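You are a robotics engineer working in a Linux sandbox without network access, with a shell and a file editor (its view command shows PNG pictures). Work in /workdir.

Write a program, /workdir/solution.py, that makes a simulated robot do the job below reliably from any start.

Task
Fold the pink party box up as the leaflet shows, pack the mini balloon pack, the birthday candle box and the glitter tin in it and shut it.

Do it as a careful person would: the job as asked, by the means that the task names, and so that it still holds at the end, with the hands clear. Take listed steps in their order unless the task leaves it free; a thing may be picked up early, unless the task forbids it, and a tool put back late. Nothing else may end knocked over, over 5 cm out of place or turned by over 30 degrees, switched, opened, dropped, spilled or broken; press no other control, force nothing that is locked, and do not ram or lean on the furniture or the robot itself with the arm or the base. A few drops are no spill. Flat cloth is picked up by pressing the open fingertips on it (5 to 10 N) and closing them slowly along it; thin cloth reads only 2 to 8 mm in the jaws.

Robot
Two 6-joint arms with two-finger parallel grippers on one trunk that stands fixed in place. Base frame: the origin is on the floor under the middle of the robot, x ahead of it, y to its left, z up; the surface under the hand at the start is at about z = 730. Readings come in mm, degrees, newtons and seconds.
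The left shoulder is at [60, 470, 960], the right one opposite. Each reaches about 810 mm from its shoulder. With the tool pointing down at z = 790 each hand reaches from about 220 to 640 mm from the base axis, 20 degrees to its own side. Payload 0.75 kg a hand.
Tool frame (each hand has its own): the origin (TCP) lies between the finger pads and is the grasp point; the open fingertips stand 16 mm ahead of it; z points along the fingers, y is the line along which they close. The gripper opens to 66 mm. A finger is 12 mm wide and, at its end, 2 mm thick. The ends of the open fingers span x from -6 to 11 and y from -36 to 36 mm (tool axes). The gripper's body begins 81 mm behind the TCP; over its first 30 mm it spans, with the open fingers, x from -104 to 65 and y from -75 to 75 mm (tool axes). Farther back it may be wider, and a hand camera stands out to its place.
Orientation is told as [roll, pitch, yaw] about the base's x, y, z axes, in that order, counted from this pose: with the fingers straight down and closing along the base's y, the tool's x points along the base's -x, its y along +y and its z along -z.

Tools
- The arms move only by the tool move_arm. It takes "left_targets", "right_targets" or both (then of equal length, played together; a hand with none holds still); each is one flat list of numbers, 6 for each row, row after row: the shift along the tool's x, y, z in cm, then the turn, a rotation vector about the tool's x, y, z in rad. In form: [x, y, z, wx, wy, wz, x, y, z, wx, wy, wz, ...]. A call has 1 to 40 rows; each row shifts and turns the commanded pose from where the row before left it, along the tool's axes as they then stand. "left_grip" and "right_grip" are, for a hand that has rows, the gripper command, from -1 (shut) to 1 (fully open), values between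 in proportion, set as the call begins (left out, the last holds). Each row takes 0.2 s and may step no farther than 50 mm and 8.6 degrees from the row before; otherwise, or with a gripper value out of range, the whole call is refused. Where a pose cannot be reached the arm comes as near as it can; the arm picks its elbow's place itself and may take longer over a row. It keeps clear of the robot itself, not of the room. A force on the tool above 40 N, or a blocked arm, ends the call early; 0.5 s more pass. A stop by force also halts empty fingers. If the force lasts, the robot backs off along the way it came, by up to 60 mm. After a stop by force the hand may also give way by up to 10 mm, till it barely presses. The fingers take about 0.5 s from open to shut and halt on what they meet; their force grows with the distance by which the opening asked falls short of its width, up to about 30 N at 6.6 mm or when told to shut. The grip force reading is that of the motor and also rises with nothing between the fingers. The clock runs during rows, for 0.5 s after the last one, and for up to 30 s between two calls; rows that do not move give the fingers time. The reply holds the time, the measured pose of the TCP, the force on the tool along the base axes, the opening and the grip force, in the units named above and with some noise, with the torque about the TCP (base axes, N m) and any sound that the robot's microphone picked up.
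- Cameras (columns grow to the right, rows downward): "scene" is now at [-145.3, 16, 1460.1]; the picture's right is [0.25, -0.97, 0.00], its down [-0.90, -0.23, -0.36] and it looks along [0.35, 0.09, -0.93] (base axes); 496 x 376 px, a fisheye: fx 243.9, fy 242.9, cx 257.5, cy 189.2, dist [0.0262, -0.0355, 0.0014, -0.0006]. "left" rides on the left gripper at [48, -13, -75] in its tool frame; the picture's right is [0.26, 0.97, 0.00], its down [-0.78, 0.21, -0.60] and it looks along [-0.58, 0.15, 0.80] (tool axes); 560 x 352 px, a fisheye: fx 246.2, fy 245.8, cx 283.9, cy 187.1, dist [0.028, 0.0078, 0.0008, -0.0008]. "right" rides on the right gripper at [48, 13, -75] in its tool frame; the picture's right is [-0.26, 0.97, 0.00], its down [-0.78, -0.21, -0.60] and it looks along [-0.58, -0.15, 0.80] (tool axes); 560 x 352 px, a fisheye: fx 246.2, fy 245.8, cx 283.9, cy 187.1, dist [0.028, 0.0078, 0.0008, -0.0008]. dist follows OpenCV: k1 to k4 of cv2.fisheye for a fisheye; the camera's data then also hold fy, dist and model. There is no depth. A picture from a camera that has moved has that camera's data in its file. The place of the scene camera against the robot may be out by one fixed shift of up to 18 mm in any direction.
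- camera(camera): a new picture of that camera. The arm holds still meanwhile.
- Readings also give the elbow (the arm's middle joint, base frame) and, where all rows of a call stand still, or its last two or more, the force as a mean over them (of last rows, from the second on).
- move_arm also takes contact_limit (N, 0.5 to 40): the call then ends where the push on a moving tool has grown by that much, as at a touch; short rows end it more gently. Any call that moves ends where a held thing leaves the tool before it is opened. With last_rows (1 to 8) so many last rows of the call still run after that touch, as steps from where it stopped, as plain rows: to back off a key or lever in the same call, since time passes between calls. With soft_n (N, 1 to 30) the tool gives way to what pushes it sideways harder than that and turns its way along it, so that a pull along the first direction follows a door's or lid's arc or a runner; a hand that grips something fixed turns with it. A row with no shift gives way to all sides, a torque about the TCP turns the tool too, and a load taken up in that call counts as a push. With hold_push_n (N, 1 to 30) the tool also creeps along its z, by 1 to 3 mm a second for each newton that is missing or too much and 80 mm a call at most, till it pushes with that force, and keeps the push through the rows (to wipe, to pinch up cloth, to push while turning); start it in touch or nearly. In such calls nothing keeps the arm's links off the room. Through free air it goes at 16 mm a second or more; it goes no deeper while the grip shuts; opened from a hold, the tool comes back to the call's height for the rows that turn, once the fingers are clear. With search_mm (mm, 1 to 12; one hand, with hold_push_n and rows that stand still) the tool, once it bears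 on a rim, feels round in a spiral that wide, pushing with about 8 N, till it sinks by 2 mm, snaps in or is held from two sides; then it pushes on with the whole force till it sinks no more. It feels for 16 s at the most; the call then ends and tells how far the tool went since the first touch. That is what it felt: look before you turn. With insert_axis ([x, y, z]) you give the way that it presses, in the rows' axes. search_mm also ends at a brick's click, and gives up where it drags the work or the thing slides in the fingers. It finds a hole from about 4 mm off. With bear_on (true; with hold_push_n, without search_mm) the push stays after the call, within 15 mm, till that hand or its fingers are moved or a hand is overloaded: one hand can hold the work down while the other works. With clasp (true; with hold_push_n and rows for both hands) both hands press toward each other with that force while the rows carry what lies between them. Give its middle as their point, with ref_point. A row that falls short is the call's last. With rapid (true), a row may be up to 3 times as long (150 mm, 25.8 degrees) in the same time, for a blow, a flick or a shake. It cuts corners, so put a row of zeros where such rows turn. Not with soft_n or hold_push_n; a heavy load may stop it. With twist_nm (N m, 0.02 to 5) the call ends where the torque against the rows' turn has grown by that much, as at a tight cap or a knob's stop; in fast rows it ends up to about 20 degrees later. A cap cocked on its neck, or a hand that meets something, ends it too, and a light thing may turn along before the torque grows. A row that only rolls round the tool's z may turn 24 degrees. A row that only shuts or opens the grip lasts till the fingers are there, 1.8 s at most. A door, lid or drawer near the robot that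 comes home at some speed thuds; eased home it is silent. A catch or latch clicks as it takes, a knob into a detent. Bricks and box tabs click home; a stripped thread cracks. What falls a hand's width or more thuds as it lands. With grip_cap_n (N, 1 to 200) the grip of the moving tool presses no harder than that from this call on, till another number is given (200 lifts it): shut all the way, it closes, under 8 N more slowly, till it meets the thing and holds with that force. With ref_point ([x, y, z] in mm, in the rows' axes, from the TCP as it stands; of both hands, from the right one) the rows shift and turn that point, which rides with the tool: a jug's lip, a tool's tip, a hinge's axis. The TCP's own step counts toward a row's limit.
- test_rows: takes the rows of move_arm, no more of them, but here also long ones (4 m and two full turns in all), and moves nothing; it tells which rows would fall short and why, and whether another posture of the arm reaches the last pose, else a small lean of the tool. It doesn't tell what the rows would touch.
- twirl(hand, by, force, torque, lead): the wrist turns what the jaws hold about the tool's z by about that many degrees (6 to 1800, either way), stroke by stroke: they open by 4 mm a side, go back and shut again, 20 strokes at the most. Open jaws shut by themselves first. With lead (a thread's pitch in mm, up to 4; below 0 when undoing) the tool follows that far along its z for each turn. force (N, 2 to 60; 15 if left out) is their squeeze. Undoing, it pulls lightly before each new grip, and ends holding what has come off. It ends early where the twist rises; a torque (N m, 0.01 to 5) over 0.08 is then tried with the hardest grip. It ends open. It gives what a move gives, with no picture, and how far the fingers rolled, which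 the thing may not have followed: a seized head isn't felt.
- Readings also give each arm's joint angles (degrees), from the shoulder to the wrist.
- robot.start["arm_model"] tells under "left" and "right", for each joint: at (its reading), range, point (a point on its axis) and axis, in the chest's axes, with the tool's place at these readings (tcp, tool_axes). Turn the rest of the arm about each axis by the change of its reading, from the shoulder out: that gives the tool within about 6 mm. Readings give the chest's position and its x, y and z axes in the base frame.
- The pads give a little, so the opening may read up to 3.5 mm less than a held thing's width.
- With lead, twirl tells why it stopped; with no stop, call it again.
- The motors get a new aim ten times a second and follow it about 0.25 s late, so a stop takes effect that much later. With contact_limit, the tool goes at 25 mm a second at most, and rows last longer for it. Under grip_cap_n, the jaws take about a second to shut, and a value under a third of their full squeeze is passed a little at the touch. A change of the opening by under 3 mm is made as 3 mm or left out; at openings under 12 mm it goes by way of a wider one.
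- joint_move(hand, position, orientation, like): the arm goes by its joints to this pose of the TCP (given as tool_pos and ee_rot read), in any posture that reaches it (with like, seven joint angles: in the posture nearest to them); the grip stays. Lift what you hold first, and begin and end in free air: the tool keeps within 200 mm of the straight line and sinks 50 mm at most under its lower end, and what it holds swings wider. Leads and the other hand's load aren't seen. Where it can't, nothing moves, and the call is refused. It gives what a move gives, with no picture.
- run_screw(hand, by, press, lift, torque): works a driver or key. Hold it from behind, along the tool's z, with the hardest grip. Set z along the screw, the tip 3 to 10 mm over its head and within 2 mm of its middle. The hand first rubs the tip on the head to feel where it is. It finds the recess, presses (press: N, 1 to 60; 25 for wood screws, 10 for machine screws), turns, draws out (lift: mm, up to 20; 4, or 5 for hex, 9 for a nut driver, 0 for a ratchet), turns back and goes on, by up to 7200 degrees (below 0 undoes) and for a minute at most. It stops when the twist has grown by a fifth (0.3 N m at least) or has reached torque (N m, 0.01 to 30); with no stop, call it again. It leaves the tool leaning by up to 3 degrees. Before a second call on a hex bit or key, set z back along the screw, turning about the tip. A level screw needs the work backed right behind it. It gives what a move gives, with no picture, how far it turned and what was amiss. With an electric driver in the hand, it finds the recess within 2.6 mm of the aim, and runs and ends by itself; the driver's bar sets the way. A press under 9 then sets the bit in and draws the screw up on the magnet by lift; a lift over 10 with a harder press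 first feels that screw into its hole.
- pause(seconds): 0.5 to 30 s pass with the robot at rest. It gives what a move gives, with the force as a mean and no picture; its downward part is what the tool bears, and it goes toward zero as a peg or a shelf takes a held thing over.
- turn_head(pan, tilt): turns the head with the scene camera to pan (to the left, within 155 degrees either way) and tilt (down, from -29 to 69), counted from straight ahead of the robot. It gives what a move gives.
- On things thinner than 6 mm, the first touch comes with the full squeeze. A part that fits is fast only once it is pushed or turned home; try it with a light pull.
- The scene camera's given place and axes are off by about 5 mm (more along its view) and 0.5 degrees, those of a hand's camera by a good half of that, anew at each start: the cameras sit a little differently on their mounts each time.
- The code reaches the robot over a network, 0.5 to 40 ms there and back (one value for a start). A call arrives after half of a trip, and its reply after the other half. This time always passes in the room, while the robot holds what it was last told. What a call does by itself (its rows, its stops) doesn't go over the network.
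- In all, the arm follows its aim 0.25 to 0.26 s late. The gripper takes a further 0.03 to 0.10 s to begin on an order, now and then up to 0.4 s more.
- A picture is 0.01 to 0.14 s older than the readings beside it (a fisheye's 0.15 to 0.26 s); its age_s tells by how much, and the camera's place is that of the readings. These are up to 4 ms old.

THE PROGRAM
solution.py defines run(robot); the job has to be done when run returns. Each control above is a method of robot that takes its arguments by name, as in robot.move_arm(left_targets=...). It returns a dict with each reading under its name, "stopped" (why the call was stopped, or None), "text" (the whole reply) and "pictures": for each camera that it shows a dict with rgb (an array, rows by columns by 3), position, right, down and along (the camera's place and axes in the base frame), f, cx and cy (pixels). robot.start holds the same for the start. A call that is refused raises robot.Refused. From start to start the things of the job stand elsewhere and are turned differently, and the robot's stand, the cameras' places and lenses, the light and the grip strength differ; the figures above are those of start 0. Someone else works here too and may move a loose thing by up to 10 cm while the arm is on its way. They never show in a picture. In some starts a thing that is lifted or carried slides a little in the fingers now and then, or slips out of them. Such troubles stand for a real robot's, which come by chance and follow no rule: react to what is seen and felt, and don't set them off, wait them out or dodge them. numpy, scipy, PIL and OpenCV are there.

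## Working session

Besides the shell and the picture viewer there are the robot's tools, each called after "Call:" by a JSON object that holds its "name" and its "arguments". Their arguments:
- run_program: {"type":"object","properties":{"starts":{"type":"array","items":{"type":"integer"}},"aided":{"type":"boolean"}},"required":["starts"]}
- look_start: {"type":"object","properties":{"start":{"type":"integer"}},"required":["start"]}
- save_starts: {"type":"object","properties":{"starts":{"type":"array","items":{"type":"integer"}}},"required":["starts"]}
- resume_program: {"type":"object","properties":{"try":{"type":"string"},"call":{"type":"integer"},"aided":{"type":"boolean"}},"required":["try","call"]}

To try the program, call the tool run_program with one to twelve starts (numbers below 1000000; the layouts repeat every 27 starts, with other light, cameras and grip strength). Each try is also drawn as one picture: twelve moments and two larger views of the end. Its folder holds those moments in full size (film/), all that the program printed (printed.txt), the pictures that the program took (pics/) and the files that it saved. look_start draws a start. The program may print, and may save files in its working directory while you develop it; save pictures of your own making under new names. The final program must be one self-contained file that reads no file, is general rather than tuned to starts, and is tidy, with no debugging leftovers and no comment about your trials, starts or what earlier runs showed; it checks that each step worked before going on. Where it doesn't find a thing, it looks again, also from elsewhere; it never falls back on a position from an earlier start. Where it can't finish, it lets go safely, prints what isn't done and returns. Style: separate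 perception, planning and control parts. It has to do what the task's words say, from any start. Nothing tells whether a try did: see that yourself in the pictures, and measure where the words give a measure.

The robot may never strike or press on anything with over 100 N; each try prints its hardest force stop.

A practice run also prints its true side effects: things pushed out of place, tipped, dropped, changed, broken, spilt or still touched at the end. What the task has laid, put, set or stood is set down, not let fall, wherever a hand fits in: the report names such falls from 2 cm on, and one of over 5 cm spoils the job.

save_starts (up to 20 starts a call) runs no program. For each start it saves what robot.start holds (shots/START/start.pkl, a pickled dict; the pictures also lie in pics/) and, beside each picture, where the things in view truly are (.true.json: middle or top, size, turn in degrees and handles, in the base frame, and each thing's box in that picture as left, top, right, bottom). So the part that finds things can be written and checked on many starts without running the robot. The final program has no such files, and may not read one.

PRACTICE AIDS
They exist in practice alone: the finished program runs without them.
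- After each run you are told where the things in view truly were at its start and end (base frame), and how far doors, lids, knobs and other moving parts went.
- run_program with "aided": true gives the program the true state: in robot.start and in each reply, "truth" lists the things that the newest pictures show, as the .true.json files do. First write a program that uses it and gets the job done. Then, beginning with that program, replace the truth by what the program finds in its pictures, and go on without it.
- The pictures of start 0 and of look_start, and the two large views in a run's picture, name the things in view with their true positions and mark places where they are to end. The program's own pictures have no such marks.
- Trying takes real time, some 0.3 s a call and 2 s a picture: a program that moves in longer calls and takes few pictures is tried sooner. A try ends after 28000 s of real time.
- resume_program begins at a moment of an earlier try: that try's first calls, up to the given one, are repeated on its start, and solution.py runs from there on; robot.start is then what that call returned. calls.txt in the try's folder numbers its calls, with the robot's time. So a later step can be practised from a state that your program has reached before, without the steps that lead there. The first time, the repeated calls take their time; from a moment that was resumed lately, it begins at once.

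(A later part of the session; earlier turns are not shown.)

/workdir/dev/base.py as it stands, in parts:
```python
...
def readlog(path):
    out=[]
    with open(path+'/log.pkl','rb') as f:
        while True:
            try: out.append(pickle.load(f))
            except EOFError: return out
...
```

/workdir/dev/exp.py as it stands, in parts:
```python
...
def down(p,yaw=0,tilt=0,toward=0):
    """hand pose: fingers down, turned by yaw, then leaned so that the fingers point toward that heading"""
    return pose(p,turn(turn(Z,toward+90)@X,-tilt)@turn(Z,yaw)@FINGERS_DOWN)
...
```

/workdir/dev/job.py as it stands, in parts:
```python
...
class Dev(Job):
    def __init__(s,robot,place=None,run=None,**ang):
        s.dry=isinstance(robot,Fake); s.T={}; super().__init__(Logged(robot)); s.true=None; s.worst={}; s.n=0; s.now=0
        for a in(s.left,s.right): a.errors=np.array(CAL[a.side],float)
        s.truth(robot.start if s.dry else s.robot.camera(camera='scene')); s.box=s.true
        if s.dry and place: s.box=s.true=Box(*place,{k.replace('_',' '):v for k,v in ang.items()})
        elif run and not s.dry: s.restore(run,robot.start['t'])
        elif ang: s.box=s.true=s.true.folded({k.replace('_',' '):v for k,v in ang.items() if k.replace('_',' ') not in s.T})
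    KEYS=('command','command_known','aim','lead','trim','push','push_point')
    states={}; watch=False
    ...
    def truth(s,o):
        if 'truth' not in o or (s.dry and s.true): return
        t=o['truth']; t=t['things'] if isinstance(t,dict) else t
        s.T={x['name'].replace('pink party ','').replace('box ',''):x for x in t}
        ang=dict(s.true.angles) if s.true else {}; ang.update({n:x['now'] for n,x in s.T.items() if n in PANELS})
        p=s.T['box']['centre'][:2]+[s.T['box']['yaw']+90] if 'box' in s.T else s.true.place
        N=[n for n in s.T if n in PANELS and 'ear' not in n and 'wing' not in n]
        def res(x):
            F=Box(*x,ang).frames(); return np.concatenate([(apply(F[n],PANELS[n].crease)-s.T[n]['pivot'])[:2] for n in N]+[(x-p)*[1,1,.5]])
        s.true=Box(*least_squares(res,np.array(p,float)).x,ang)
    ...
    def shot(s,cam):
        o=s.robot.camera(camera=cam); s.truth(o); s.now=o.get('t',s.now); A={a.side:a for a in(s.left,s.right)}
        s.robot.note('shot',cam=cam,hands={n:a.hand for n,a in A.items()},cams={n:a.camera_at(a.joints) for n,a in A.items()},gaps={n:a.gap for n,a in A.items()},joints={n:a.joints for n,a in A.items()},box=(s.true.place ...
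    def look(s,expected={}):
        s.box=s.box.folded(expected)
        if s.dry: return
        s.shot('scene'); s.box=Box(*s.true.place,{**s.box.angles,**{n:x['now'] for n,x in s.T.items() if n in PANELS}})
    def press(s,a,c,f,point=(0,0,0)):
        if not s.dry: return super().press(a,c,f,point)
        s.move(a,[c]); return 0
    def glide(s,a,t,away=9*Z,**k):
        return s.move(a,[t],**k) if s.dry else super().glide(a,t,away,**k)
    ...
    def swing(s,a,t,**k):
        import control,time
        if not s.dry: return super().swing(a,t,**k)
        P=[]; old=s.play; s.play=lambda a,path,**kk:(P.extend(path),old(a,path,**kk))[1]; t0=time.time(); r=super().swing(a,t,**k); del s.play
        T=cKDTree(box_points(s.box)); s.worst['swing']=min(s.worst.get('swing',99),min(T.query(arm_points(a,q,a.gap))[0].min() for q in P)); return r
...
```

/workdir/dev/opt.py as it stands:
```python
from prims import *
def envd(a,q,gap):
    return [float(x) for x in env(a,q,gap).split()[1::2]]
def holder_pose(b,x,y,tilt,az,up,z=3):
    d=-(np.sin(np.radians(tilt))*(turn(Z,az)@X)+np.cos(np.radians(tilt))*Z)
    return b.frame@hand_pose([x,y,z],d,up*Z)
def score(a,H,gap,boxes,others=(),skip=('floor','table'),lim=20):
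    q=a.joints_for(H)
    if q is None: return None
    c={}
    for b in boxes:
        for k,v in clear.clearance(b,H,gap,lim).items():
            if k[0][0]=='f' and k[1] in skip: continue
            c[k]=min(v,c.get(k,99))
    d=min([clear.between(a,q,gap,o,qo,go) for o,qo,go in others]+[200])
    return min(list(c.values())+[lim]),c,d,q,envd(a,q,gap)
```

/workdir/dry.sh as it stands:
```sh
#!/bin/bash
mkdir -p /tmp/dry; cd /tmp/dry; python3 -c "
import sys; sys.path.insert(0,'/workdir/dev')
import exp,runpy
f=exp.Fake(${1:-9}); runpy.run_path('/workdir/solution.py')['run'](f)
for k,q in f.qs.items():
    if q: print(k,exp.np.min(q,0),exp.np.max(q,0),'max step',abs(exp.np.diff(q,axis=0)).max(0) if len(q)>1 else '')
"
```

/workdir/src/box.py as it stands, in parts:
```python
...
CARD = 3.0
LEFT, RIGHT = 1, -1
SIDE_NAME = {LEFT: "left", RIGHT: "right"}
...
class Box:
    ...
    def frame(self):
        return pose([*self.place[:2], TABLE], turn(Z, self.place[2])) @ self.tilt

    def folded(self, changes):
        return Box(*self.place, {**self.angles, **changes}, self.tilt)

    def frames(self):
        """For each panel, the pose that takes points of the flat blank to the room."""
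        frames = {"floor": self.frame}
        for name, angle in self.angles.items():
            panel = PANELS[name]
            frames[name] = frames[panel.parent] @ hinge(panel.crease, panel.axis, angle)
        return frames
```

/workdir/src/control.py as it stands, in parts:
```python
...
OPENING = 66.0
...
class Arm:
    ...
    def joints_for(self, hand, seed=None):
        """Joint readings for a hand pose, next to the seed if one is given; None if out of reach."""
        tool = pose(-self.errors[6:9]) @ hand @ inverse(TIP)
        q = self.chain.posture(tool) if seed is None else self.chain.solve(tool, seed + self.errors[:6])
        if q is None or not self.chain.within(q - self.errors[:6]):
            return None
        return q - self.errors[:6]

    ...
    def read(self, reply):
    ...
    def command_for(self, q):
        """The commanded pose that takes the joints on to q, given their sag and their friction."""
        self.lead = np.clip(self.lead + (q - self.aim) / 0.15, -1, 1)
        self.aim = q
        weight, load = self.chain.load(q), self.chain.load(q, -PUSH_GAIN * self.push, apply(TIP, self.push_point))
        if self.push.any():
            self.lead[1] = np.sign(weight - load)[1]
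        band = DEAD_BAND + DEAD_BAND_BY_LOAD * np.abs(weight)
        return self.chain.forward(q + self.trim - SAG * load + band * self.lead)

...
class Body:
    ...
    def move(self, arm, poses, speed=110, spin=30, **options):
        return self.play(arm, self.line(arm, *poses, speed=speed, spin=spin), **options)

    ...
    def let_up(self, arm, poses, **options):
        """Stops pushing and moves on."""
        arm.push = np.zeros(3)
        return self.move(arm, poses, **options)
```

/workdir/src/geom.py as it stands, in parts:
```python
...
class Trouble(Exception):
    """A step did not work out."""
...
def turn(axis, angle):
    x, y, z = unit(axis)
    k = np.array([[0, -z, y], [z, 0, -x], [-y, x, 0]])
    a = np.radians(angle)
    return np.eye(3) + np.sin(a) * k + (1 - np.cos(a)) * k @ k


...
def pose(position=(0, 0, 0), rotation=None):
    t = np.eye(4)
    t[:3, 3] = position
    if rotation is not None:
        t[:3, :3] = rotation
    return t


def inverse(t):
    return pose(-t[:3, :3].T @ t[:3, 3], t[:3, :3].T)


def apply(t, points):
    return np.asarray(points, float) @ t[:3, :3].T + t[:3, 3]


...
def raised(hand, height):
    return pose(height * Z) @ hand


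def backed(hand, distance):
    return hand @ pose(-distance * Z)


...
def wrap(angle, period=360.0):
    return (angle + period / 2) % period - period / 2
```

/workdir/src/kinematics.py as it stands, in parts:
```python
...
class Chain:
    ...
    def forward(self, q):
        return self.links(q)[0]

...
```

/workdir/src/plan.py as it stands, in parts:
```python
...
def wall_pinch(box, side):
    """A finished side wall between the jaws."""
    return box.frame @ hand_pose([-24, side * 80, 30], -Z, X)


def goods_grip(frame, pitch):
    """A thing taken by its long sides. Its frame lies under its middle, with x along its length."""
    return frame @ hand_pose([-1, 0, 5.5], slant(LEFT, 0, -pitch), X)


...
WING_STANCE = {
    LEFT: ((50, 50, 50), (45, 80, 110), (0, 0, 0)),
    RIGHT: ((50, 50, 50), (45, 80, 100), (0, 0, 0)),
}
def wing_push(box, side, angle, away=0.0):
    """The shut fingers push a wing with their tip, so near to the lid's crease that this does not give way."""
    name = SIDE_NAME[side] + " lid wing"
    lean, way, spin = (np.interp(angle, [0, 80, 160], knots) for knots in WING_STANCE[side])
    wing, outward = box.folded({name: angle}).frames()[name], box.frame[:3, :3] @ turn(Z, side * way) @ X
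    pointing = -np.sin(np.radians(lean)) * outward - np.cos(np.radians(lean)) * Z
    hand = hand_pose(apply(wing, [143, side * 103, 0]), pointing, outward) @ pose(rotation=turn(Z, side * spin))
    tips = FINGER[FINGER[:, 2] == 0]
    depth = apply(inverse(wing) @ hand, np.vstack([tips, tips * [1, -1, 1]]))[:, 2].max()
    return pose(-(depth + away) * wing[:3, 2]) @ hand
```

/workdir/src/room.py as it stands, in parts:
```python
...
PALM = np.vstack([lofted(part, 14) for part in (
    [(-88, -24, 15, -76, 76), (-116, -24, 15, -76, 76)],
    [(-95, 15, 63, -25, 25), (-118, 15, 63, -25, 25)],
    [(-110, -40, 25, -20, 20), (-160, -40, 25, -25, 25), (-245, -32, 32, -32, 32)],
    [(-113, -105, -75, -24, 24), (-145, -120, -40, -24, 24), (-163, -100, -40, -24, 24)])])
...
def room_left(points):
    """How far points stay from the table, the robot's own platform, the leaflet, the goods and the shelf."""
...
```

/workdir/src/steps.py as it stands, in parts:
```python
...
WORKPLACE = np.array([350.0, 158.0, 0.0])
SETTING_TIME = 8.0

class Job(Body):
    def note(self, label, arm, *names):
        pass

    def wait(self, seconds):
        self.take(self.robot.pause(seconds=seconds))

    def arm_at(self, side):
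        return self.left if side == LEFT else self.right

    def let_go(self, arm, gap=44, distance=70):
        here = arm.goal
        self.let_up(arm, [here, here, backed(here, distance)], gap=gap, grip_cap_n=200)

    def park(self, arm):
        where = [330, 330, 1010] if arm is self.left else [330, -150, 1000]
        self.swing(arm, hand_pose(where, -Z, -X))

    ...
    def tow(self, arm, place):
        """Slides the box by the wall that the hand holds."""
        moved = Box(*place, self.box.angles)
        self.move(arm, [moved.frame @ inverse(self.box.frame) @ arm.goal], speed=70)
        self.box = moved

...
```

```bash
cd /workdir; python3 - <<'E'
s=open('src/plan.py').read()
s=s.replace('LEFT: ((50, 50, 50), (45, 80, 110), (0, 0, 0)),','LEFT: ((50, 53, 54), (28, 100, 120), (-15, -16, -22)),').replace('RIGHT: ((50, 50, 50), (45, 80, 100), (0, 0, 0)),','RIGHT: ((56, 38, 30), (60, 72, 135), (-38, -37, -36)),')
open('src/plan.py','w').write(s)
s=open('src/box.py').read()
s+='''

# The goods in the order of packing: length, width and height.
GOODS = {"balloon pack": (72.0, 56.0, 16.0), "candle box": (68.0, 40.0, 16.0), "glitter tin": (44.0, 44.0, 17.0)}
'''
open('src/box.py','w').write(s)
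s=open('src/steps.py').read()
s=s.replace('SETTING_TIME = 8.0','PACKING_PLACE = np.array([335.0, 106.0, 43.0])\nCLOSING_PLACE = np.array([315.0, 105.0, 0.0])\nSETTING_TIME = 8.0')
s+='''
    def shift_box(self, place):
        """The left hand takes the box by its left wall and slides it. Keeps hold of it."""
        arm, grip = self.left, wall_pinch(self.box, LEFT)
        self.swing(arm, raised(grip, 50), gap=36)
        self.move(arm, [grip])
        self.grip(arm, 0, still=3)
        self.note("pinch", arm)
        self.tow(arm, place)

    def plan_grasp(self, name, frame, spot):
        """The hand's poses for taking a thing and for setting it down, with the arm as little stretched as may be."""
        arm, choices = self.right, []
        for pitch in (18, 22, 26, 30, 34):
            place = goods_grip(spot, pitch)
            for spin in np.arange(0, 360, 20) if name == "glitter tin" else (0, 180, -8, 8, 172, 188):
                pick = goods_grip(frame @ pose(rotation=turn(Z, spin)), pitch)
                q, end = arm.joints_for(pick), arm.joints_for(place)
                if q is None or end is None or arm.joints_for(raised(pick, 80), q) is None:
                    continue
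                crooked = 0 if name == "glitter tin" else abs(wrap(spin, 180))
                tight = max(0, 10 - room_left(apply(pick, PALM)))
                cost = pitch + crooked + 3 * tight + 2 * max(0, 42 - q[2]) + abs(q[5] - end[5]) / 60
                choices.append((cost, pick, place))
        if not choices:
            raise Trouble(f"the {name} is out of reach")
        return min(choices, key=lambda choice: choice[0])[1:]

    def pack(self, name, level):
        arm, width = self.right, GOODS[name][1]
        pick, place = self.plan_grasp(name, self.find(name), self.box.frame @ pose([5, 0, level]))
        self.swing(arm, raised(pick, 50), gap=min(OPENING, width + 22))
        self.glide(arm, pick)
        self.grip(arm, 0, still=5, grip_cap_n=14)
        self.note("pick", arm)
        self.move(arm, [raised(pick, 80)])
        self.swing(arm, raised(place, 85 - level))
        self.glide(arm, raised(place, 1))
        self.note("place", arm)
        self.grip(arm, width + 9, still=2, grip_cap_n=200)
        self.move(arm, [raised(place, 85 - level)])

    def fold_wing(self, side, top=152):
        arm, name, box = self.arm_at(side), SIDE_NAME[side] + " lid wing", self.box
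        self.swing(arm, wing_push(box, side, 0, away=25), gap=0)
        self.move(arm, [wing_push(box, side, a) for a in np.linspace(0, top, 17)], speed=60)
        self.wait(SETTING_TIME)
        self.note("wing", arm, name, "lid")
        path = [wing_push(box, side, a, away=1) for a in np.linspace(top, 60, 7)[1:]]
        self.move(arm, path + [backed(path[-1], 50)], speed=80)
        self.look({name: 90})
        self.note("off", arm, name, "lid")
'''
open('src/steps.py','w').write(s)
s=open('dev/job.py').read()
s=s.replace("    def press(s,a,c,f","""    FULL={'balloon pack':'mini balloon pack','candle box':'birthday candle box','glitter tin':'glitter tin'}
    def find(s,name):
        if not s.dry: s.shot('scene')
        x=s.G[s.FULL[name]]; return pose([*x['centre'][:2],x['foot_top_z'][0]],turn(Z,x['yaw']+90))
    def press(s,a,c,f""")
s=s.replace("        s.T={x['name']","        s.G={**getattr(s,'G',{}),**{x['name']:x for x in t}}\n        s.T={x['name']")
open('dev/job.py','w').write(s)
E
cat > solution.py <<'E'
import sys; sys.path.insert(0,'/workdir/dev')
from job import *
A={'front_wall':89,'back_wall':89}
for s in('left','right'): A.update({s+'_outer_wall':90,s+'_wall_top':79,s+'_inner_wall':101,s+'_front_ear':90,s+'_back_ear':90})
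def run(robot):
    g=Dev(robot,(317,106,0),'063_start9',**A); L,R=g.left,g.right
    g.park(R); g.look(); g.shift_box(PACKING_PLACE); g.let_go(L,30,60); g.park(L); g.look(); lev=CARD
    for n in GOODS: g.pack(n,lev); lev+=GOODS[n][2]
    g.park(R); g.look(); g.shift_box(CLOSING_PLACE); g.look(); g.note('back',L)
    b=g.box; n='right lid wing'
    g.swing(R,wing_push(b,RIGHT,0,away=25),gap=0); g.note('ready',R,n,'lid')
    for a0 in(0,40,80,120,140,155):
        a1={120:140,140:155,155:170}.get(a0,a0+40)
        g.move(R,[wing_push(b,RIGHT,a) for a in np.linspace(a0,a1,5)],speed=60); g.note('push %d'%a1,R,n,'lid')
    g.wait(8); path=[wing_push(b,RIGHT,a,away=1) for a in np.linspace(170,60,7)[1:]]; g.move(R,path+[backed(path[-1],50)],speed=80); g.note('off',R,n,'lid')
E
./dry.sh 9 2>&1 | tail -22
```

```text
pinch l swing 14
pick r plat 13 board 0 swing 16
place r plat 27 board 7 lim 7 swing 20
pick r plat 29 board 0 lim 5 swing 19
place r board 7 lim 7 swing 20
pick r board 0 q5 30 lim 7 swing 19
place r board 7 lim 8 swing 19
pinch l plat 20 lim 8 swing 16
back l plat 26
ready r lim 19 swing 25
push 40 r lim 17
push 80 r lim 27
push 120 r q5 27 lim 30
push 140 r q5 26
push 155 r q5 28 lim 30
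push 170 r lim 28
off r q5 26 lim 29
left [  27.3  -11.5   87.1    0.1   36.5 -131.7] [ 59.1  26.4 118.2   0.8  92.3  37.9] max step [2.  4.1 6.5 0.  6.1 7. ]
right [  36.5   12.8   32.5  -30.1   26.1 -158.5] [ 67.1  65.7 109.3  63.1  94.3  63.5] max step [ 3.2  5.2  7.4  6.5  5.2 10. ]
```

Call:
{"name": "resume_program", "arguments": {"try": "063_start9", "call": 208, "aided": true}}

```text
start 9: the program ran to its end; ended at 471 s after 80 calls; force stops 0; side effects: partybox left side is still touched; partybox left inner is still touched; glitter tin was let fall 2 cm into its place; picture: runs/064_start9/film.png
truly, at the start (base frame, mm): pink party box middle [358.0, 220.0, 731.0], turned -92.0 degrees; mini balloon pack middle [347.0, -141.0, 747.0], turned 90.0 degrees; pink party box inside top [362.0, 220.0, 733.0], turned -92.0 degrees; birthday candle box middle [517.0, -151.0, 747.0], turned 83.0 degrees; glitter tin middle [432.0, -146.0, 747.0], turned 86.0 degrees; pink party box back wall middle [437.0, 218.0, 731.0], turned to -0.0 degrees (shut 90.0, open 0.0); pink party box right back ear middle [433.0, 116.0, 731.0], turned to 0.0 degrees (shut 90.0, open 0.0); pink party box front wall middle [280.0, 222.0, 731.0], turned to 0.0 degrees (shut 90.0, open 0.0); pink party box right outer wall middle [355.0, 109.0, 731.0], turned to -0.0 degrees (shut 90.0, open 0.0); pink party box left back ear middle [439.0, 320.0, 731.0], turned to 0.0 degrees (shut 90.0, open 0.0); pink party box left outer wall middle [362.0, 331.0, 731.0], turned to -0.0 degrees (shut 90.0, open 0.0); pink party box lid middle [515.0, 215.0, 731.0], turned to -0.0 degrees (shut 90.0, open 0.0); pink party box right wall top middle [354.0, 78.0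, 731.0], turned to -0.0 degrees (shut 90.0, open 0.0); pink party box right front ear middle [278.0, 120.0, 731.0], turned to -0.0 degrees (shut 90.0, open 0.0); pink party box left wall top middle [362.0, 362.0, 731.0], turned to -0.0 degrees (shut 90.0, open 0.0); pink party box right lid wing middle [513.0, 124.0, 731.0], turned to 0.0 degrees (shut 90.0, open 0.0)
truly, at the end (base frame, mm): pink party box middle [316.0, 108.0, 732.0], turned -91.0 degrees; mini balloon pack middle [322.0, 113.0, 762.0], turned 0.0 degrees; pink party box inside top [320.0, 108.0, 734.0], turned -91.0 degrees; birthday candle box middle [321.0, 96.0, 754.0], turned 179.0 degrees; glitter tin middle [341.0, 80.0, 756.0], turned 1.0 degrees; pink party box left wall top middle [317.0, 188.0, 788.0], turned to 81.1 degrees (shut 90.0, open 0.0); pink party box left inner wall middle [317.0, 185.0, 762.0], turned to 99.3 degrees (shut 90.0, open 0.0); pink party box left outer wall middle [317.0, 191.0, 760.0], turned to 89.8 degrees (shut 90.0, open 0.0); pink party box left back ear middle [346.0, 188.0, 758.0], turned to 89.5 degrees (shut 90.0, open 0.0); pink party box right lid wing middle [344.0, 24.0, 837.0], turned to 56.2 degrees (shut 90.0, open 0.0); pink party box front wall middle [264.0, 109.0, 759.0], turned to 89.5 degrees (shut 90.0, open 0.0); pink party box left lid wing middle [364.0, 199.0, 838.0], turned to -0.3 degrees (shut 90.0, open 0.0); pink party box right wall top middle [314.0, 28.0, 788.0], turned to 77.3 degrees (shut 90.0, open 0.0); pink party box back wall middle [367.0, 107.0, 761.0], turned to 91.1 degrees (shut 90.0, open 0.0); pink party box lid middle [363.0, 107.0, 838.0], turned to 1.6 degrees (shut 90.0, open 0.0); pink party box right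 back ear middle [343.0, 27.0, 758.0], turned to 89.5 degrees (shut 90.0, open 0.0)
truly, parts that move: pink party box back wall turns from 90 (shut) to 0 (open) degrees: -0 at the start, -0 to 91.1 on the way, 91.1 at the end; pink party box right back ear turns from 90 (shut) to 0 (open) degrees: 0 at the start, 0 to 90 on the way, 89.5 at the end; pink party box front wall turns from 90 (shut) to 0 (open) degrees: 0 at the start, 0 to 91.6 on the way, 89.5 at the end; pink party box right outer wall turns from 90 (shut) to 0 (open) degrees: -0 at the start, -0 to 90.5 on the way, 89.6 at the end; pink party box left back ear turns from 90 (shut) to 0 (open) degrees: 0 at the start, 0 to 90 on the way, 89.5 at the end; pink party box left outer wall turns from 90 (shut) to 0 (open) degrees: -0 at the start, -0 to 90.5 on the way, 89.8 at the end; pink party box lid turns from 90 (shut) to 0 (open) degrees: -0 at the start, -0.5 to 8.6 on the way, 1.6 at the end; pink party box right wall top turns from 90 (shut) to 0 (open) degrees: -0 at the start, -0 to 99.5 on the way, 77.3 at the end
359s pinch [-26 80 30] e [-2 3 0] g8.4 F [-1 3 5]  [316 109 -0] t0
381s pick [-160 -187 12] e [1 1 -2] g15.0 F [-3 -1 4]  [336 106 43] t0
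388s place [5 1 10] e [1 1 1] g15.0 F [-17 -8 4]  [336 106 43] t0
399s pick [-40 -310 14] e [3 0 -0] g38.7 F [-5 -0 2]  [336 106 43] t0
405s place [11 -6 51] e [13 -3 26] g39.3 F [-6 -3 22]  [338 112 44] t0
416s pick [-111 -251 15] e [2 0 1] g42.3 F [-7 -1 3]  [338 112 44] t0
422s place [8 0 75] e [11 4 34] g42.0 F [-20 -8 25]  [339 113 44] t0
440s pinch [-26 81 29] e [-2 2 -1] g8.4 F [0 -1 5]  [338 114 44] t0
442s back [-26 81 29] e [-1 -2 -1] g8.4 F [3 -7 -4]  [317 103 1] t0
446s ready [84 -104 92] e [1 -1 -0] g0.0 F [2 2 4] rlw=-0 lid=-0 [317 104 0] t0
448s push 40 [47 -104 93] e [7 -5 0] g0.0 F [12 6 -6] rlw=10 lid=-0? [315 104 -1] t0
450s push 80 [45 -90 94] e [15 -7 1] g0.0 F [3 -4 -5] rlw=12 lid=-0? [314 105 -2] t0
452s push 120 [48 -74 92] e [18 -12 -2] g0.0 F [2 -9 -4] rlw=47 lid=9 [313 106 -1] t1
454s push 140 [48 -74 92] e [20 -17 -1] g0.0 F [-5 -20 4] rlw=74 lid=6 [318 109 1] t1
455s push 155 [49 -73 96] e [23 -17 3] g0.0 F [-6 -21 7] rlw=90 lid=4 [323 112 4] t2
457s push 170 [48 -74 96] e [21 -17 3] g0.0 F [-8 -22 7] rlw=96 lid=4 [327 115 6] t3
471s off [45 -128 129] e [0 0 -1] g0.0 F [9 9 -4] rlw=56 lid=2 [316 108 -1] t1
```

```bash
cd /workdir; cat dev/sheet.py; ls runs/064_start9/pics | grep png | tr '\n' ' '; python3 - <<'E'
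import sys; sys.path.insert(0,'dev')
from base import readlog
for n,tag,name,k,o in readlog('runs/064_start9'):
    if name=='move_arm' and 370<o['t']<392: print(n,o['t'],{a:b for a,b in k.items() if 'targets' not in a},len(k.get('right_targets',[]))//6,o['right_finger_gap'],o['right_gripper_force'],o['right_tool_pos'])
    if name=='camera' and 370<o['t']<392:
        t=o['truth']; t=t['things'] if isinstance(t,dict) else t
        print([ (x['centre'],x['yaw'],x['tilt']) for x in t if 'balloon' in x['name']])
E
```

```text
import sys,glob,cv2,numpy as np
run=sys.argv[1] if len(sys.argv)>1 and sys.argv[1]!='-' else sorted(glob.glob('/workdir/runs/*'))[-1]
cam=sys.argv[2] if len(sys.argv)>2 else '*'
fs=[f for f in sorted(glob.glob(run+'/pics/*_%s.png'%cam)) if not f.split('/')[-1].startswith('000')]
if len(sys.argv)>3: fs=eval('fs[%s]'%sys.argv[3]) if ':' in sys.argv[3] else [fs[int(i)] for i in sys.argv[3].split(',')]
cols=int(sys.argv[4]) if len(sys.argv)>4 else 3; sc=float(sys.argv[5]) if len(sys.argv)>5 else 0.8
ims=[]
for f in fs:
    im=cv2.imread(f)
    if 'scene' in f: im=cv2.resize(im[60:236,110:390],(560,352),interpolation=cv2.INTER_CUBIC)
    else: im=im[::-1,::-1].copy()
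    im=cv2.resize(im,None,fx=sc,fy=sc,interpolation=cv2.INTER_AREA if sc<1 else cv2.INTER_CUBIC); cv2.putText(im,f.split('/')[-1][:5],(5,15),0,0.5,(0,255,255),1); ims.append(im)
while len(ims)%cols: ims.append(ims[0]*0)
cv2.imwrite('/workdir/v/a.png',np.vstack([np.hstack(ims[i:i+cols]) for i in range(0,len(ims),cols)]))
245_scene.png 246_scene.png 248_scene.png 252_scene.png 256_scene.png 257_scene.png 262_scene.png 267_scene.png 270_scene.png 275_scene.png 280_scene.png 283_scene.png 288_scene.png 293_scene.png 297_scene.png 301_scene.png 303_scene.png 304_scene.png 306_scene.png 308_scene.png 309_right.png 310_left.png 312_scene.png 313_right.png 314_left.png 316_scene.png 318_scene.png 320_scene.png 322_scene.png 325_scene.png Traceback (most recent call last):
  File "<stdin>", line 5, in <module>
KeyError: 't'
```

View /workdir/runs/064_start9/film.png

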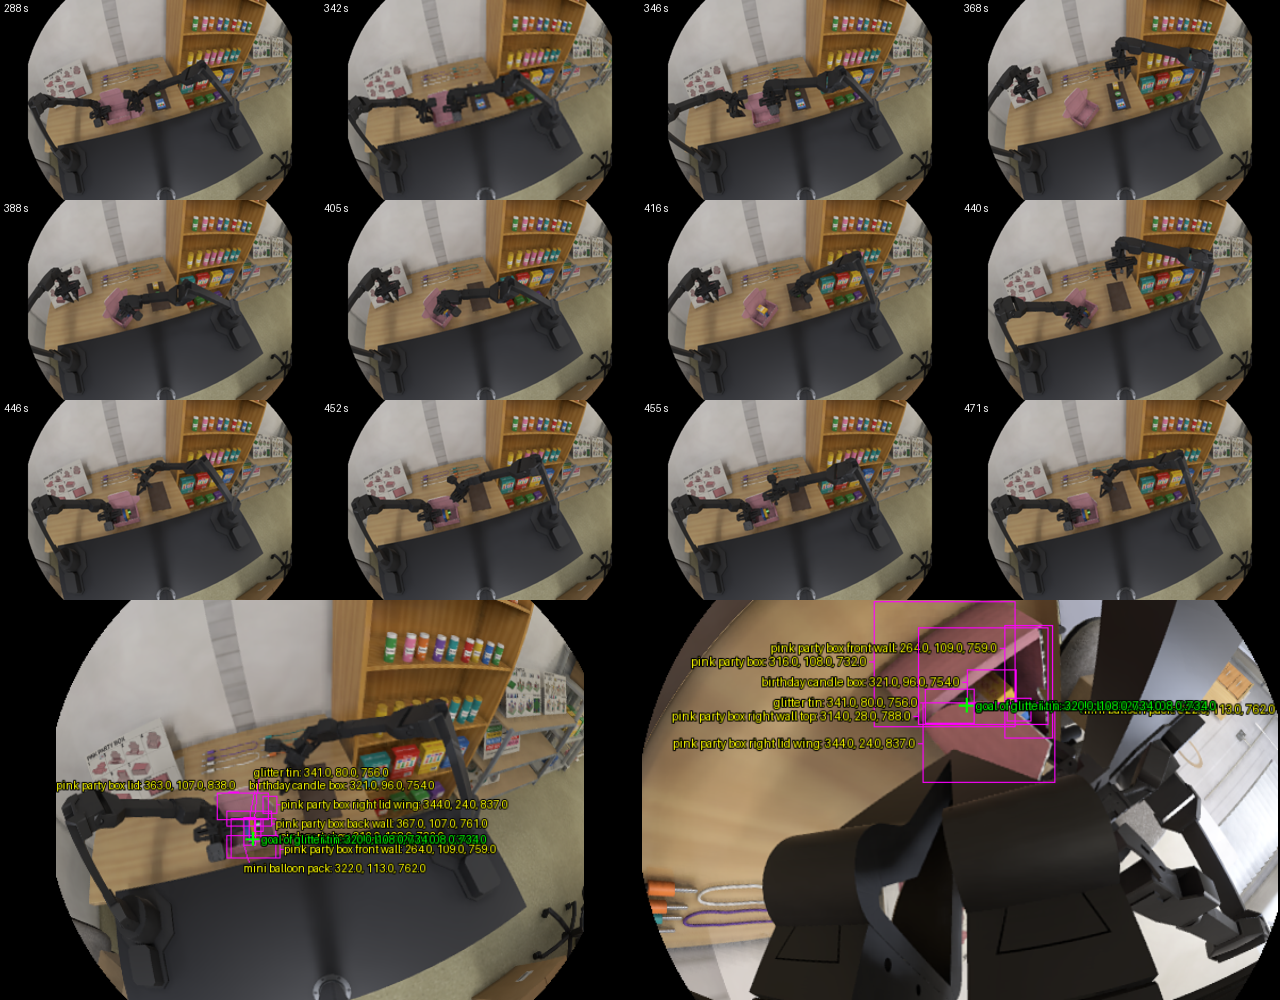

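```bash
cd /workdir; python3 - <<'E'
import sys; sys.path.insert(0,'dev')
from base import readlog
import cv2,numpy as np
t=0
for n,tag,name,k,o in readlog('runs/064_start9'):
    t=o.get('t',t)
    if not 368<t<392: continue
    if name=='move_arm': print(n,o['t'],{a:b for a,b in k.items() if 'targets' not in a},len(k.get('right_targets',[]))//6,o['right_finger_gap'],o['right_gripper_force'],o['right_tool_pos'],o['right_contact_force'])
    if name=='camera':
        T=o['truth']; T=T['things'] if isinstance(T,dict) else T
        print([ (x['centre'],x['yaw'],x['tilt']) for x in T if 'balloon' in x['name']])
a=cv2.imread('shots/9/pics/000_right.png'); b=cv2.imread('shots/0/pics/000_right.png'); c=cv2.imread('runs/064_start9/pics/262_scene.png')
cv2.imwrite('v/a.png',np.vstack([np.hstack([a[::-1,::-1],b[::-1,::-1]])]))
E
```

```text
10 368.4 {} 0 28.2 0.0 [336.3, -151.0, 1014.0] [4.0, 4.0, -0.3]
[([347.0, -141.0, 747.0], 90.0, 0)]
[([347.0, -141.0, 747.0], 90.0, 0)]
13 374.8 {'right_grip': 1.0} 29 66.0 0.1 [344.2, -141.3, 806.8] [2.5, 1.2, 3.1]
14 376.1 {} 4 66.0 0.1 [344.6, -141.2, 768.7] [-2.8, -5.6, 7.3]
15 377.0 {} 2 66.0 0.2 [343.0, -141.3, 754.5] [-0.9, -0.8, 5.2]
16 381.4 {'grip_cap_n': 14, 'right_grip': -1.0} 6 15.0 14.7 [342.5, -139.3, 754.5] [-1.1, -2.7, 4.6]
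[([345.0, -138.0, 767.0], 16.0, 90)]
18 382.7 {} 4 15.0 14.1 [339.9, -143.3, 832.7] [-0.2, -1.2, -6.0]
19 385.1 {} 9 15.0 13.7 [332.6, 103.9, 830.4] [-8.5, -19.5, 0.2]
20 386.6 {} 5 15.0 14.1 [339.3, 99.4, 757.2] [-8.4, -18.5, 2.8]
21 387.5 {} 2 15.0 13.8 [336.1, 104.8, 750.9] [-6.8, -17.1, 4.2]
[([338.0, 109.0, 765.0], 96.0, 90)]
23 389.1 {'grip_cap_n': 200, 'right_grip': 0.9696969696969697} 3 65.1 0.0 [335.9, 105.2, 750.4] [-7.2, -19.6, 3.4]
24 390.4 {} 4 65.1 0.0 [335.5, 104.0, 829.4] [0.1, -0.8, -5.5]
[([338.0, 110.0, 761.0], -136.0, 90)]
```

View /workdir/v/a.png

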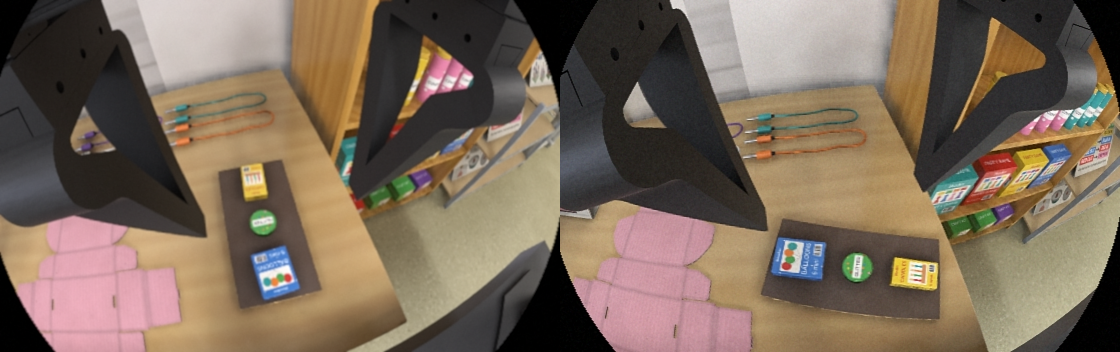

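```bash
cd /workdir; grep -n "368\.\|374\." runs/064_start9/calls.txt | head -5
cat > solution.py <<'E'
import sys; sys.path.insert(0,'/workdir/dev')
from job import *
A={'front_wall':89,'back_wall':89}
for s in('left','right'): A.update({s+'_outer_wall':90,s+'_wall_top':79,s+'_inner_wall':101,s+'_front_ear':90,s+'_back_ear':90})
def run(robot):
    g=Dev(robot,(336,106,43),**A); L,R=g.left,g.right
    n='balloon pack'; pick,place=g.plan_grasp(n,g.find(n),g.box.frame@pose([5,0,3]))
    def rep(l):
        if g.dry: return
        g.shot('right'); x=g.G['mini balloon pack']; print(l,(inverse(pick)@R.hand)[:3,3],R.gap,x['centre'],x['yaw'],x['tilt'])
    g.swing(R,raised(pick,50),gap=66); rep('over'); g.glide(R,pick); rep('down')
    for gp in(60,56,53,50):
        g.grip(R,gp,still=2); rep(gp)
    g.grip(R,66); g.grip(R,0,still=3,grip_cap_n=14); rep('cap')
E
./dry.sh 9 2>&1 | tail -2
```

```text
218:218 368.4 s move_arm
219:219 368.4 s camera
220:220 368.4 s camera
221:221 374.8 s move_arm
right [  51.3   13.8   73.2  -30.1   32.6 -108.5] [ 56.8  33.2 109.3   0.   94.3  51. ] max step [0.4 2.4 1.7 1.7 2.3 5.9]
```

Call:
{"name": "resume_program", "arguments": {"try": "064_start9", "call": 220, "aided": true}}

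```text
start 9: the program ran to its end; ended at 388 s after 19 calls; force stops 0; side effects: partybox balloons is still touched; picture: runs/065_start9/film.png
truly, at the start (base frame, mm): pink party box middle [358.0, 220.0, 731.0], turned -92.0 degrees; mini balloon pack middle [347.0, -141.0, 747.0], turned 90.0 degrees; pink party box inside top [362.0, 220.0, 733.0], turned -92.0 degrees; birthday candle box middle [517.0, -151.0, 747.0], turned 83.0 degrees; glitter tin middle [432.0, -146.0, 747.0], turned 86.0 degrees; pink party box back wall middle [437.0, 218.0, 731.0], turned to -0.0 degrees (shut 90.0, open 0.0); pink party box right back ear middle [433.0, 116.0, 731.0], turned to 0.0 degrees (shut 90.0, open 0.0); pink party box front wall middle [280.0, 222.0, 731.0], turned to 0.0 degrees (shut 90.0, open 0.0); pink party box right outer wall middle [355.0, 109.0, 731.0], turned to -0.0 degrees (shut 90.0, open 0.0); pink party box left back ear middle [439.0, 320.0, 731.0], turned to 0.0 degrees (shut 90.0, open 0.0); pink party box left outer wall middle [362.0, 331.0, 731.0], turned to -0.0 degrees (shut 90.0, open 0.0); pink party box lid middle [515.0, 215.0, 731.0], turned to -0.0 degrees (shut 90.0, open 0.0); pink party box right wall top middle [354.0, 78.0, 731.0], turned to -0.0 degrees (shut 90.0, open 0.0); pink party box right front ear middle [278.0, 120.0, 731.0], turned to -0.0 degrees (shut 90.0, open 0.0); pink party box left wall top middle [362.0, 362.0, 731.0], turned to -0.0 degrees (shut 90.0, open 0.0); pink party box right lid wing middle [513.0, 124.0, 731.0], turned to 0.0 degrees (shut 90.0, open 0.0)
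truly, at the end (base frame, mm): pink party box middle [336.0, 106.0, 731.0], turned -47.0 degrees; mini balloon pack middle [345.0, -139.0, 767.0], turned -99.0 degrees; pink party box inside top [339.0, 109.0, 733.0], turned -47.0 degrees; birthday candle box middle [517.0, -151.0, 747.0], turned 83.0 degrees; glitter tin middle [432.0, -146.0, 747.0], turned 86.0 degrees; goods board middle [432.0, -146.0, 734.0], turned 86.0 degrees; pink party box right front ear middle [369.0, 27.0, 758.0], turned to 89.4 degrees (shut 90.0, open 0.0); pink party box right outer wall middle [393.0, 45.0, 759.0], turned to 89.6 degrees (shut 90.0, open 0.0); pink party box right inner wall middle [388.0, 50.0, 761.0], turned to 101.8 degrees (shut 90.0, open 0.0); pink party box right wall top middle [391.0, 47.0, 787.0], turned to 77.3 degrees (shut 90.0, open 0.0); pink party box front wall middle [298.0, 71.0, 759.0], turned to 89.3 degrees (shut 90.0, open 0.0); pink party box right back ear middle [412.0, 67.0, 758.0], turned to 89.5 degrees (shut 90.0, open 0.0); pink party box left lid wing middle [312.0, 209.0, 837.0], turned to 0.1 degrees (shut 90.0, open 0.0); pink party box tuck flap middle [376.0, 143.0, 910.0], turned to 0.1 degrees (shut 90.0, open 0.0); pink party box right lid wing middle [438.0, 75.0, 837.0], turned to 0.1 degrees (shut 90.0, open 0.0); pink party box lid middle [375.0, 142.0, 836.0], turned to -0.4 degrees (shut 90.0, open 0.0)
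truly, parts that move: pink party box back wall turns from 90 (shut) to 0 (open) degrees: -0 at the start, -0 to 89.3 on the way, 89.3 at the end; pink party box right back ear turns from 90 (shut) to 0 (open) degrees: 0 at the start, 0 to 89.5 on the way, 89.5 at the end; pink party box front wall turns from 90 (shut) to 0 (open) degrees: 0 at the start, 0 to 89.3 on the way, 89.3 at the end; pink party box right outer wall turns from 90 (shut) to 0 (open) degrees: -0 at the start, -0 to 89.6 on the way, 89.6 at the end; pink party box left back ear turns from 90 (shut) to 0 (open) degrees: 0 at the start, 0 to 89.5 on the way, 89.4 at the end; pink party box left outer wall turns from 90 (shut) to 0 (open) degrees: -0 at the start, -0 to 90 on the way, 89.6 at the end; pink party box lid turns from 90 (shut) to 0 (open) degrees: -0 at the start, -0.4 to -0 on the way, -0.4 at the end; pink party box right wall top turns from 90 (shut) to 0 (open) degrees: -0 at the start, -0 to 77.3 on the way, 77.3 at the end
over [ 15.7  -0.  -47.2] 66.0 [347.0, -141.0, 747.0] 90.0 0
down [-0.9  2.   1.6] 66.0 [346.0, -119.0, 767.0] 100.0 88
60 [-0.3  0.7  2.1] 60.0 [345.0, -121.0, 767.0] -61.0 90
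56 [-0.5 -0.1  2.1] 55.8 [345.0, -121.0, 767.0] -57.0 90
53 [-1.1 -0.1  2.1] 53.1 [345.0, -122.0, 767.0] 70.0 90
50 [-0.7  0.5  1.8] 50.1 [345.0, -124.0, 767.0] -72.0 90
cap [-1.4  0.1  1.7] 15.0 [345.0, -139.0, 767.0] -99.0 90
```

```bash
cd /workdir
python3 - <<'E'
s=open('src/control.py').read()
s=s.replace("        if self.push.any():\n","        if self.push[2] < -4:\n")
open('src/control.py','w').write(s)
s=open('src/steps.py').read()
s=s.replace("""        self.swing(arm, raised(pick, 50), gap=min(OPENING, width + 22))
        self.glide(arm, pick)
""","""        self.swing(arm, raised(pick, 55), gap=min(OPENING, width + 22))
        self.glide(arm, raised(pick, 20))
        self.move(arm, [pick], speed=40)
""").replace("""        self.glide(arm, raised(place, 1))
""","""        self.glide(arm, raised(place, 60 - level))
        self.move(arm, [raised(place, 0.5)], speed=50)
""").replace("self.swing(arm, raised(place, 85 - level))","self.swing(arm, raised(place, 90 - level))")
a=s.index("    def fold_wing")
s=s[:a]+'''    def fold_wing(self, side, top=152):
        arm, name, box = self.arm_at(side), SIDE_NAME[side] + " lid wing", self.box
        self.swing(arm, wing_push(box, side, 0, away=25), gap=0)
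        self.move(arm, [wing_push(box, side, 0, away=3)])
        for a, b in zip(np.linspace(0, top, 8), np.linspace(0, top, 8)[1:]):
            arm.push = 3.0 * box.folded({name: b}).frames()[name][:3, 2]
            self.move(arm, [wing_push(box, side, angle) for angle in np.linspace(a, b, 4)[1:]], speed=50)
            self.note("push %d" % b, arm, name, "lid")
        self.wait(SETTING_TIME)
        path = [wing_push(box, side, a, away=1) for a in np.linspace(top, 60, 7)[1:]]
        self.let_up(arm, path + [backed(path[-1], 50)], speed=80)
        self.look({name: 90})
        self.note("off", arm, name, "lid")
'''
open('src/steps.py','w').write(s)
s=open('src/plan.py').read()
s=s.replace("[143, side * 103, 0]","[149, side * 107, 0]")
open('src/plan.py','w').write(s)
E
cat > solution.py <<'E'
import sys; sys.path.insert(0,'/workdir/dev')
from job import *
A={'front_wall':89,'back_wall':89}
for s in('left','right'): A.update({s+'_outer_wall':90,s+'_wall_top':79,s+'_inner_wall':101,s+'_front_ear':90,s+'_back_ear':90})
def run(robot):
    g=Dev(robot,(336,106,43),**A); L,R=g.left,g.right; lev=CARD
    for n in GOODS: g.pack(n,lev); lev+=GOODS[n][2]
    g.park(R); g.look(); g.shift_box(CLOSING_PLACE); g.look(); g.note('back',L)
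    g.fold_wing(RIGHT,168)
E
./dry.sh 9 2>&1 | tail -12
```

```text
pinch l plat 21 lim 8 swing 16
back l plat 27
push 24 r lim 17 swing 27
push 48 r lim 27
push 72 r 
push 96 r 
push 120 r q5 29
push 144 r q5 27
push 168 r lim 28
off r q5 27 lim 30
left [  38.2    6.8   62.1    0.1   36.5 -131.3] [ 58.9  26.5 118.2   0.7 104.3  37.9] max step [1.3 4.  6.6 0.  6.  6.3]
right [  36.2   12.8   32.1  -30.1   26.4 -158.6] [ 67.7  65.9 109.3  62.7  94.3  63.6] max step [3.3 5.2 7.5 6.2 4.9 9.7]
```

Call:
{"name": "resume_program", "arguments": {"try": "064_start9", "call": 220, "aided": true}}

```text
start 9: the program ran to its end; ended at 478 s after 77 calls; force stops 0; side effects: partybox left side is still touched; partybox left inner is still touched; picture: runs/066_start9/film.png
truly, at the start (base frame, mm): pink party box middle [358.0, 220.0, 731.0], turned -92.0 degrees; mini balloon pack middle [347.0, -141.0, 747.0], turned 90.0 degrees; pink party box inside top [362.0, 220.0, 733.0], turned -92.0 degrees; birthday candle box middle [517.0, -151.0, 747.0], turned 83.0 degrees; glitter tin middle [432.0, -146.0, 747.0], turned 86.0 degrees; pink party box back wall middle [437.0, 218.0, 731.0], turned to -0.0 degrees (shut 90.0, open 0.0); pink party box right back ear middle [433.0, 116.0, 731.0], turned to 0.0 degrees (shut 90.0, open 0.0); pink party box front wall middle [280.0, 222.0, 731.0], turned to 0.0 degrees (shut 90.0, open 0.0); pink party box right outer wall middle [355.0, 109.0, 731.0], turned to -0.0 degrees (shut 90.0, open 0.0); pink party box left back ear middle [439.0, 320.0, 731.0], turned to 0.0 degrees (shut 90.0, open 0.0); pink party box left outer wall middle [362.0, 331.0, 731.0], turned to -0.0 degrees (shut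 90.0, open 0.0); pink party box lid middle [515.0, 215.0, 731.0], turned to -0.0 degrees (shut 90.0, open 0.0); pink party box right wall top middle [354.0, 78.0, 731.0], turned to -0.0 degrees (shut 90.0, open 0.0); pink party box right front ear middle [278.0, 120.0, 731.0], turned to -0.0 degrees (shut 90.0, open 0.0); pink party box left wall top middle [362.0, 362.0, 731.0], turned to -0.0 degrees (shut 90.0, open 0.0); pink party box right lid wing middle [513.0, 124.0, 731.0], turned to 0.0 degrees (shut 90.0, open 0.0)
truly, at the end (base frame, mm): pink party box middle [317.0, 110.0, 732.0], turned -91.0 degrees; mini balloon pack middle [304.0, 112.0, 741.0], turned 88.0 degrees; pink party box inside top [321.0, 110.0, 734.0], turned -91.0 degrees; birthday candle box middle [306.0, 112.0, 758.0], turned 88.0 degrees; glitter tin middle [308.0, 114.0, 774.0], turned 69.0 degrees; pink party box left wall top middle [318.0, 190.0, 788.0], turned to 81.2 degrees (shut 90.0, open 0.0); pink party box left inner wall middle [318.0, 186.0, 761.0], turned to 99.3 degrees (shut 90.0, open 0.0); pink party box left outer wall middle [318.0, 193.0, 760.0], turned to 89.8 degrees (shut 90.0, open 0.0); pink party box right lid wing middle [345.0, 26.0, 837.0], turned to 57.4 degrees (shut 90.0, open 0.0); pink party box front wall middle [265.0, 111.0, 759.0], turned to 89.6 degrees (shut 90.0, open 0.0); pink party box left lid wing middle [366.0, 201.0, 838.0], turned to -1.4 degrees (shut 90.0, open 0.0); pink party box back wall middle [367.0, 109.0, 760.0], turned to 91.1 degrees (shut 90.0, open 0.0); pink party box right wall top middle [314.0, 29.0, 788.0], turned to 77.4 degrees (shut 90.0, open 0.0); pink party box lid middle [363.0, 109.0, 838.0], turned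 to 1.5 degrees (shut 90.0, open 0.0); pink party box right outer wall middle [315.0, 26.0, 760.0], turned to 89.6 degrees (shut 90.0, open 0.0); pink party box right inner wall middle [315.0, 33.0, 762.0], turned to 101.7 degrees (shut 90.0, open 0.0)
truly, parts that move: pink party box back wall turns from 90 (shut) to 0 (open) degrees: -0 at the start, -0 to 91.4 on the way, 91.1 at the end; pink party box right back ear turns from 90 (shut) to 0 (open) degrees: 0 at the start, 0 to 0 on the way, 0 at the end; pink party box front wall turns from 90 (shut) to 0 (open) degrees: 0 at the start, 0 to 90 on the way, 89.6 at the end; pink party box right outer wall turns from 90 (shut) to 0 (open) degrees: -0 at the start, -0 to 89.6 on the way, 89.6 at the end; pink party box left back ear turns from 90 (shut) to 0 (open) degrees: 0 at the start, 0 to 0 on the way, 0 at the end; pink party box left outer wall turns from 90 (shut) to 0 (open) degrees: -0 at the start, -0 to 90.4 on the way, 89.8 at the end; pink party box lid turns from 90 (shut) to 0 (open) degrees: -0 at the start, -0.8 to 9.4 on the way, 1.5 at the end; pink party box right wall top turns from 90 (shut) to 0 (open) degrees: -0 at the start, -0 to 77.4 on the way, 77.4 at the end
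381s pick [-161 -187 13] e [-1 1 -1] g54.6 F [-4 -2 4]  [336 106 43] t0
388s place [-14 1 22] e [5 1 13] g54.6 F [-5 -2 12]  [333 105 43] t0
401s pick [-15 -311 14] e [0 -1 -0] g38.7 F [-2 -0 3]  [328 96 40] t0
409s place [-10 3 24] e [-1 -0 -1] g38.7 F [3 1 3]  [328 96 40] t0
420s pick [-81 -250 14] e [-2 0 -0] g42.3 F [-1 -1 3]  [328 95 41] t0
428s place [-10 4 40] e [-1 1 -1] g42.3 F [3 1 3]  [328 95 41] t0
446s pinch [-27 81 31] e [-3 1 1] g8.4 F [0 -4 4]  [328 95 40] t0
448s back [-27 81 31] e [-2 -1 1] g8.4 F [3 -7 -1]  [316 103 0] t0
455s push 24 [46 -107 100] e [3 -1 1] g0.0 F [12 6 -5] rlw=9 lid=3 [316 104 -0] t0
456s push 48 [40 -103 100] e [7 -4 1] g0.0 F [11 6 -4] rlw=14 lid=5 [315 104 -1] t0
458s push 72 [40 -92 102] e [13 -5 2] g0.0 F [2 -3 -6] rlw=16 lid=8 [314 104 -2] t0
459s push 96 [42 -81 103] e [18 -7 3] g0.0 F [12 5 -5] rlw=22 lid=9 [313 105 -2] t0
461s push 120 [47 -70 104] e [22 -9 4] g0.0 F [1 -11 -1] rlw=48 lid=9 [313 107 -1] t2
463s push 144 [51 -73 104] e [29 -16 4] g0.0 F [-6 -21 6] rlw=81 lid=5 [321 112 2] t1
464s push 168 [51 -75 105] e [27 -20 5] g0.0 F [-9 -21 7] rlw=99 lid=3 [328 117 6] t2
478s off [41 -130 135] e [0 1 -2] g0.0 F [9 9 -5] rlw=57 lid=2 [316 110 -1] t1
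```

```bash
cd /workdir; python3 - <<'E'
s=open('src/steps.py').read()
s=s.replace("""            arm.push = 3.0 * box.folded({name: b}).frames()[name][:3, 2]
            self.move(arm, [wing_push(box, side, angle) for angle in np.linspace(a, b, 4)[1:]], speed=50)
""","""            arm.push = 7.0 * box.folded({name: (a + b) / 2 - 10}).frames()[name][:3, 2]
            self.move(arm, [wing_push(box.folded({"lid": 6 * np.cos(np.radians(angle))}), side, angle)
                            for angle in np.linspace(a, b, 4)[1:]], speed=50)
""")
open('src/steps.py','w').write(s)
s=open('dev/job.py').read()
s=s.replace("""if k.replace('_',' ') not in s.T})
""","""if k.replace('_',' ') not in s.T}); s.shot('scene'); s.box=s.true
""")
open('dev/job.py','w').write(s)
E
./dry.sh 9 2>&1 | tail -3
```

```text
off r q5 27 lim 29
left [  38.2    6.8   62.1    0.1   36.5 -131.3] [ 58.9  26.5 118.2   0.7 104.3  37.9] max step [1.3 4.  6.6 0.  6.  6.3]
right [  36.2   12.8   32.1  -30.1   26.1 -158.6] [ 67.7  65.9 109.3  62.7  94.3  62.7] max step [3.3 5.2 7.5 6.2 4.9 9.7]
```

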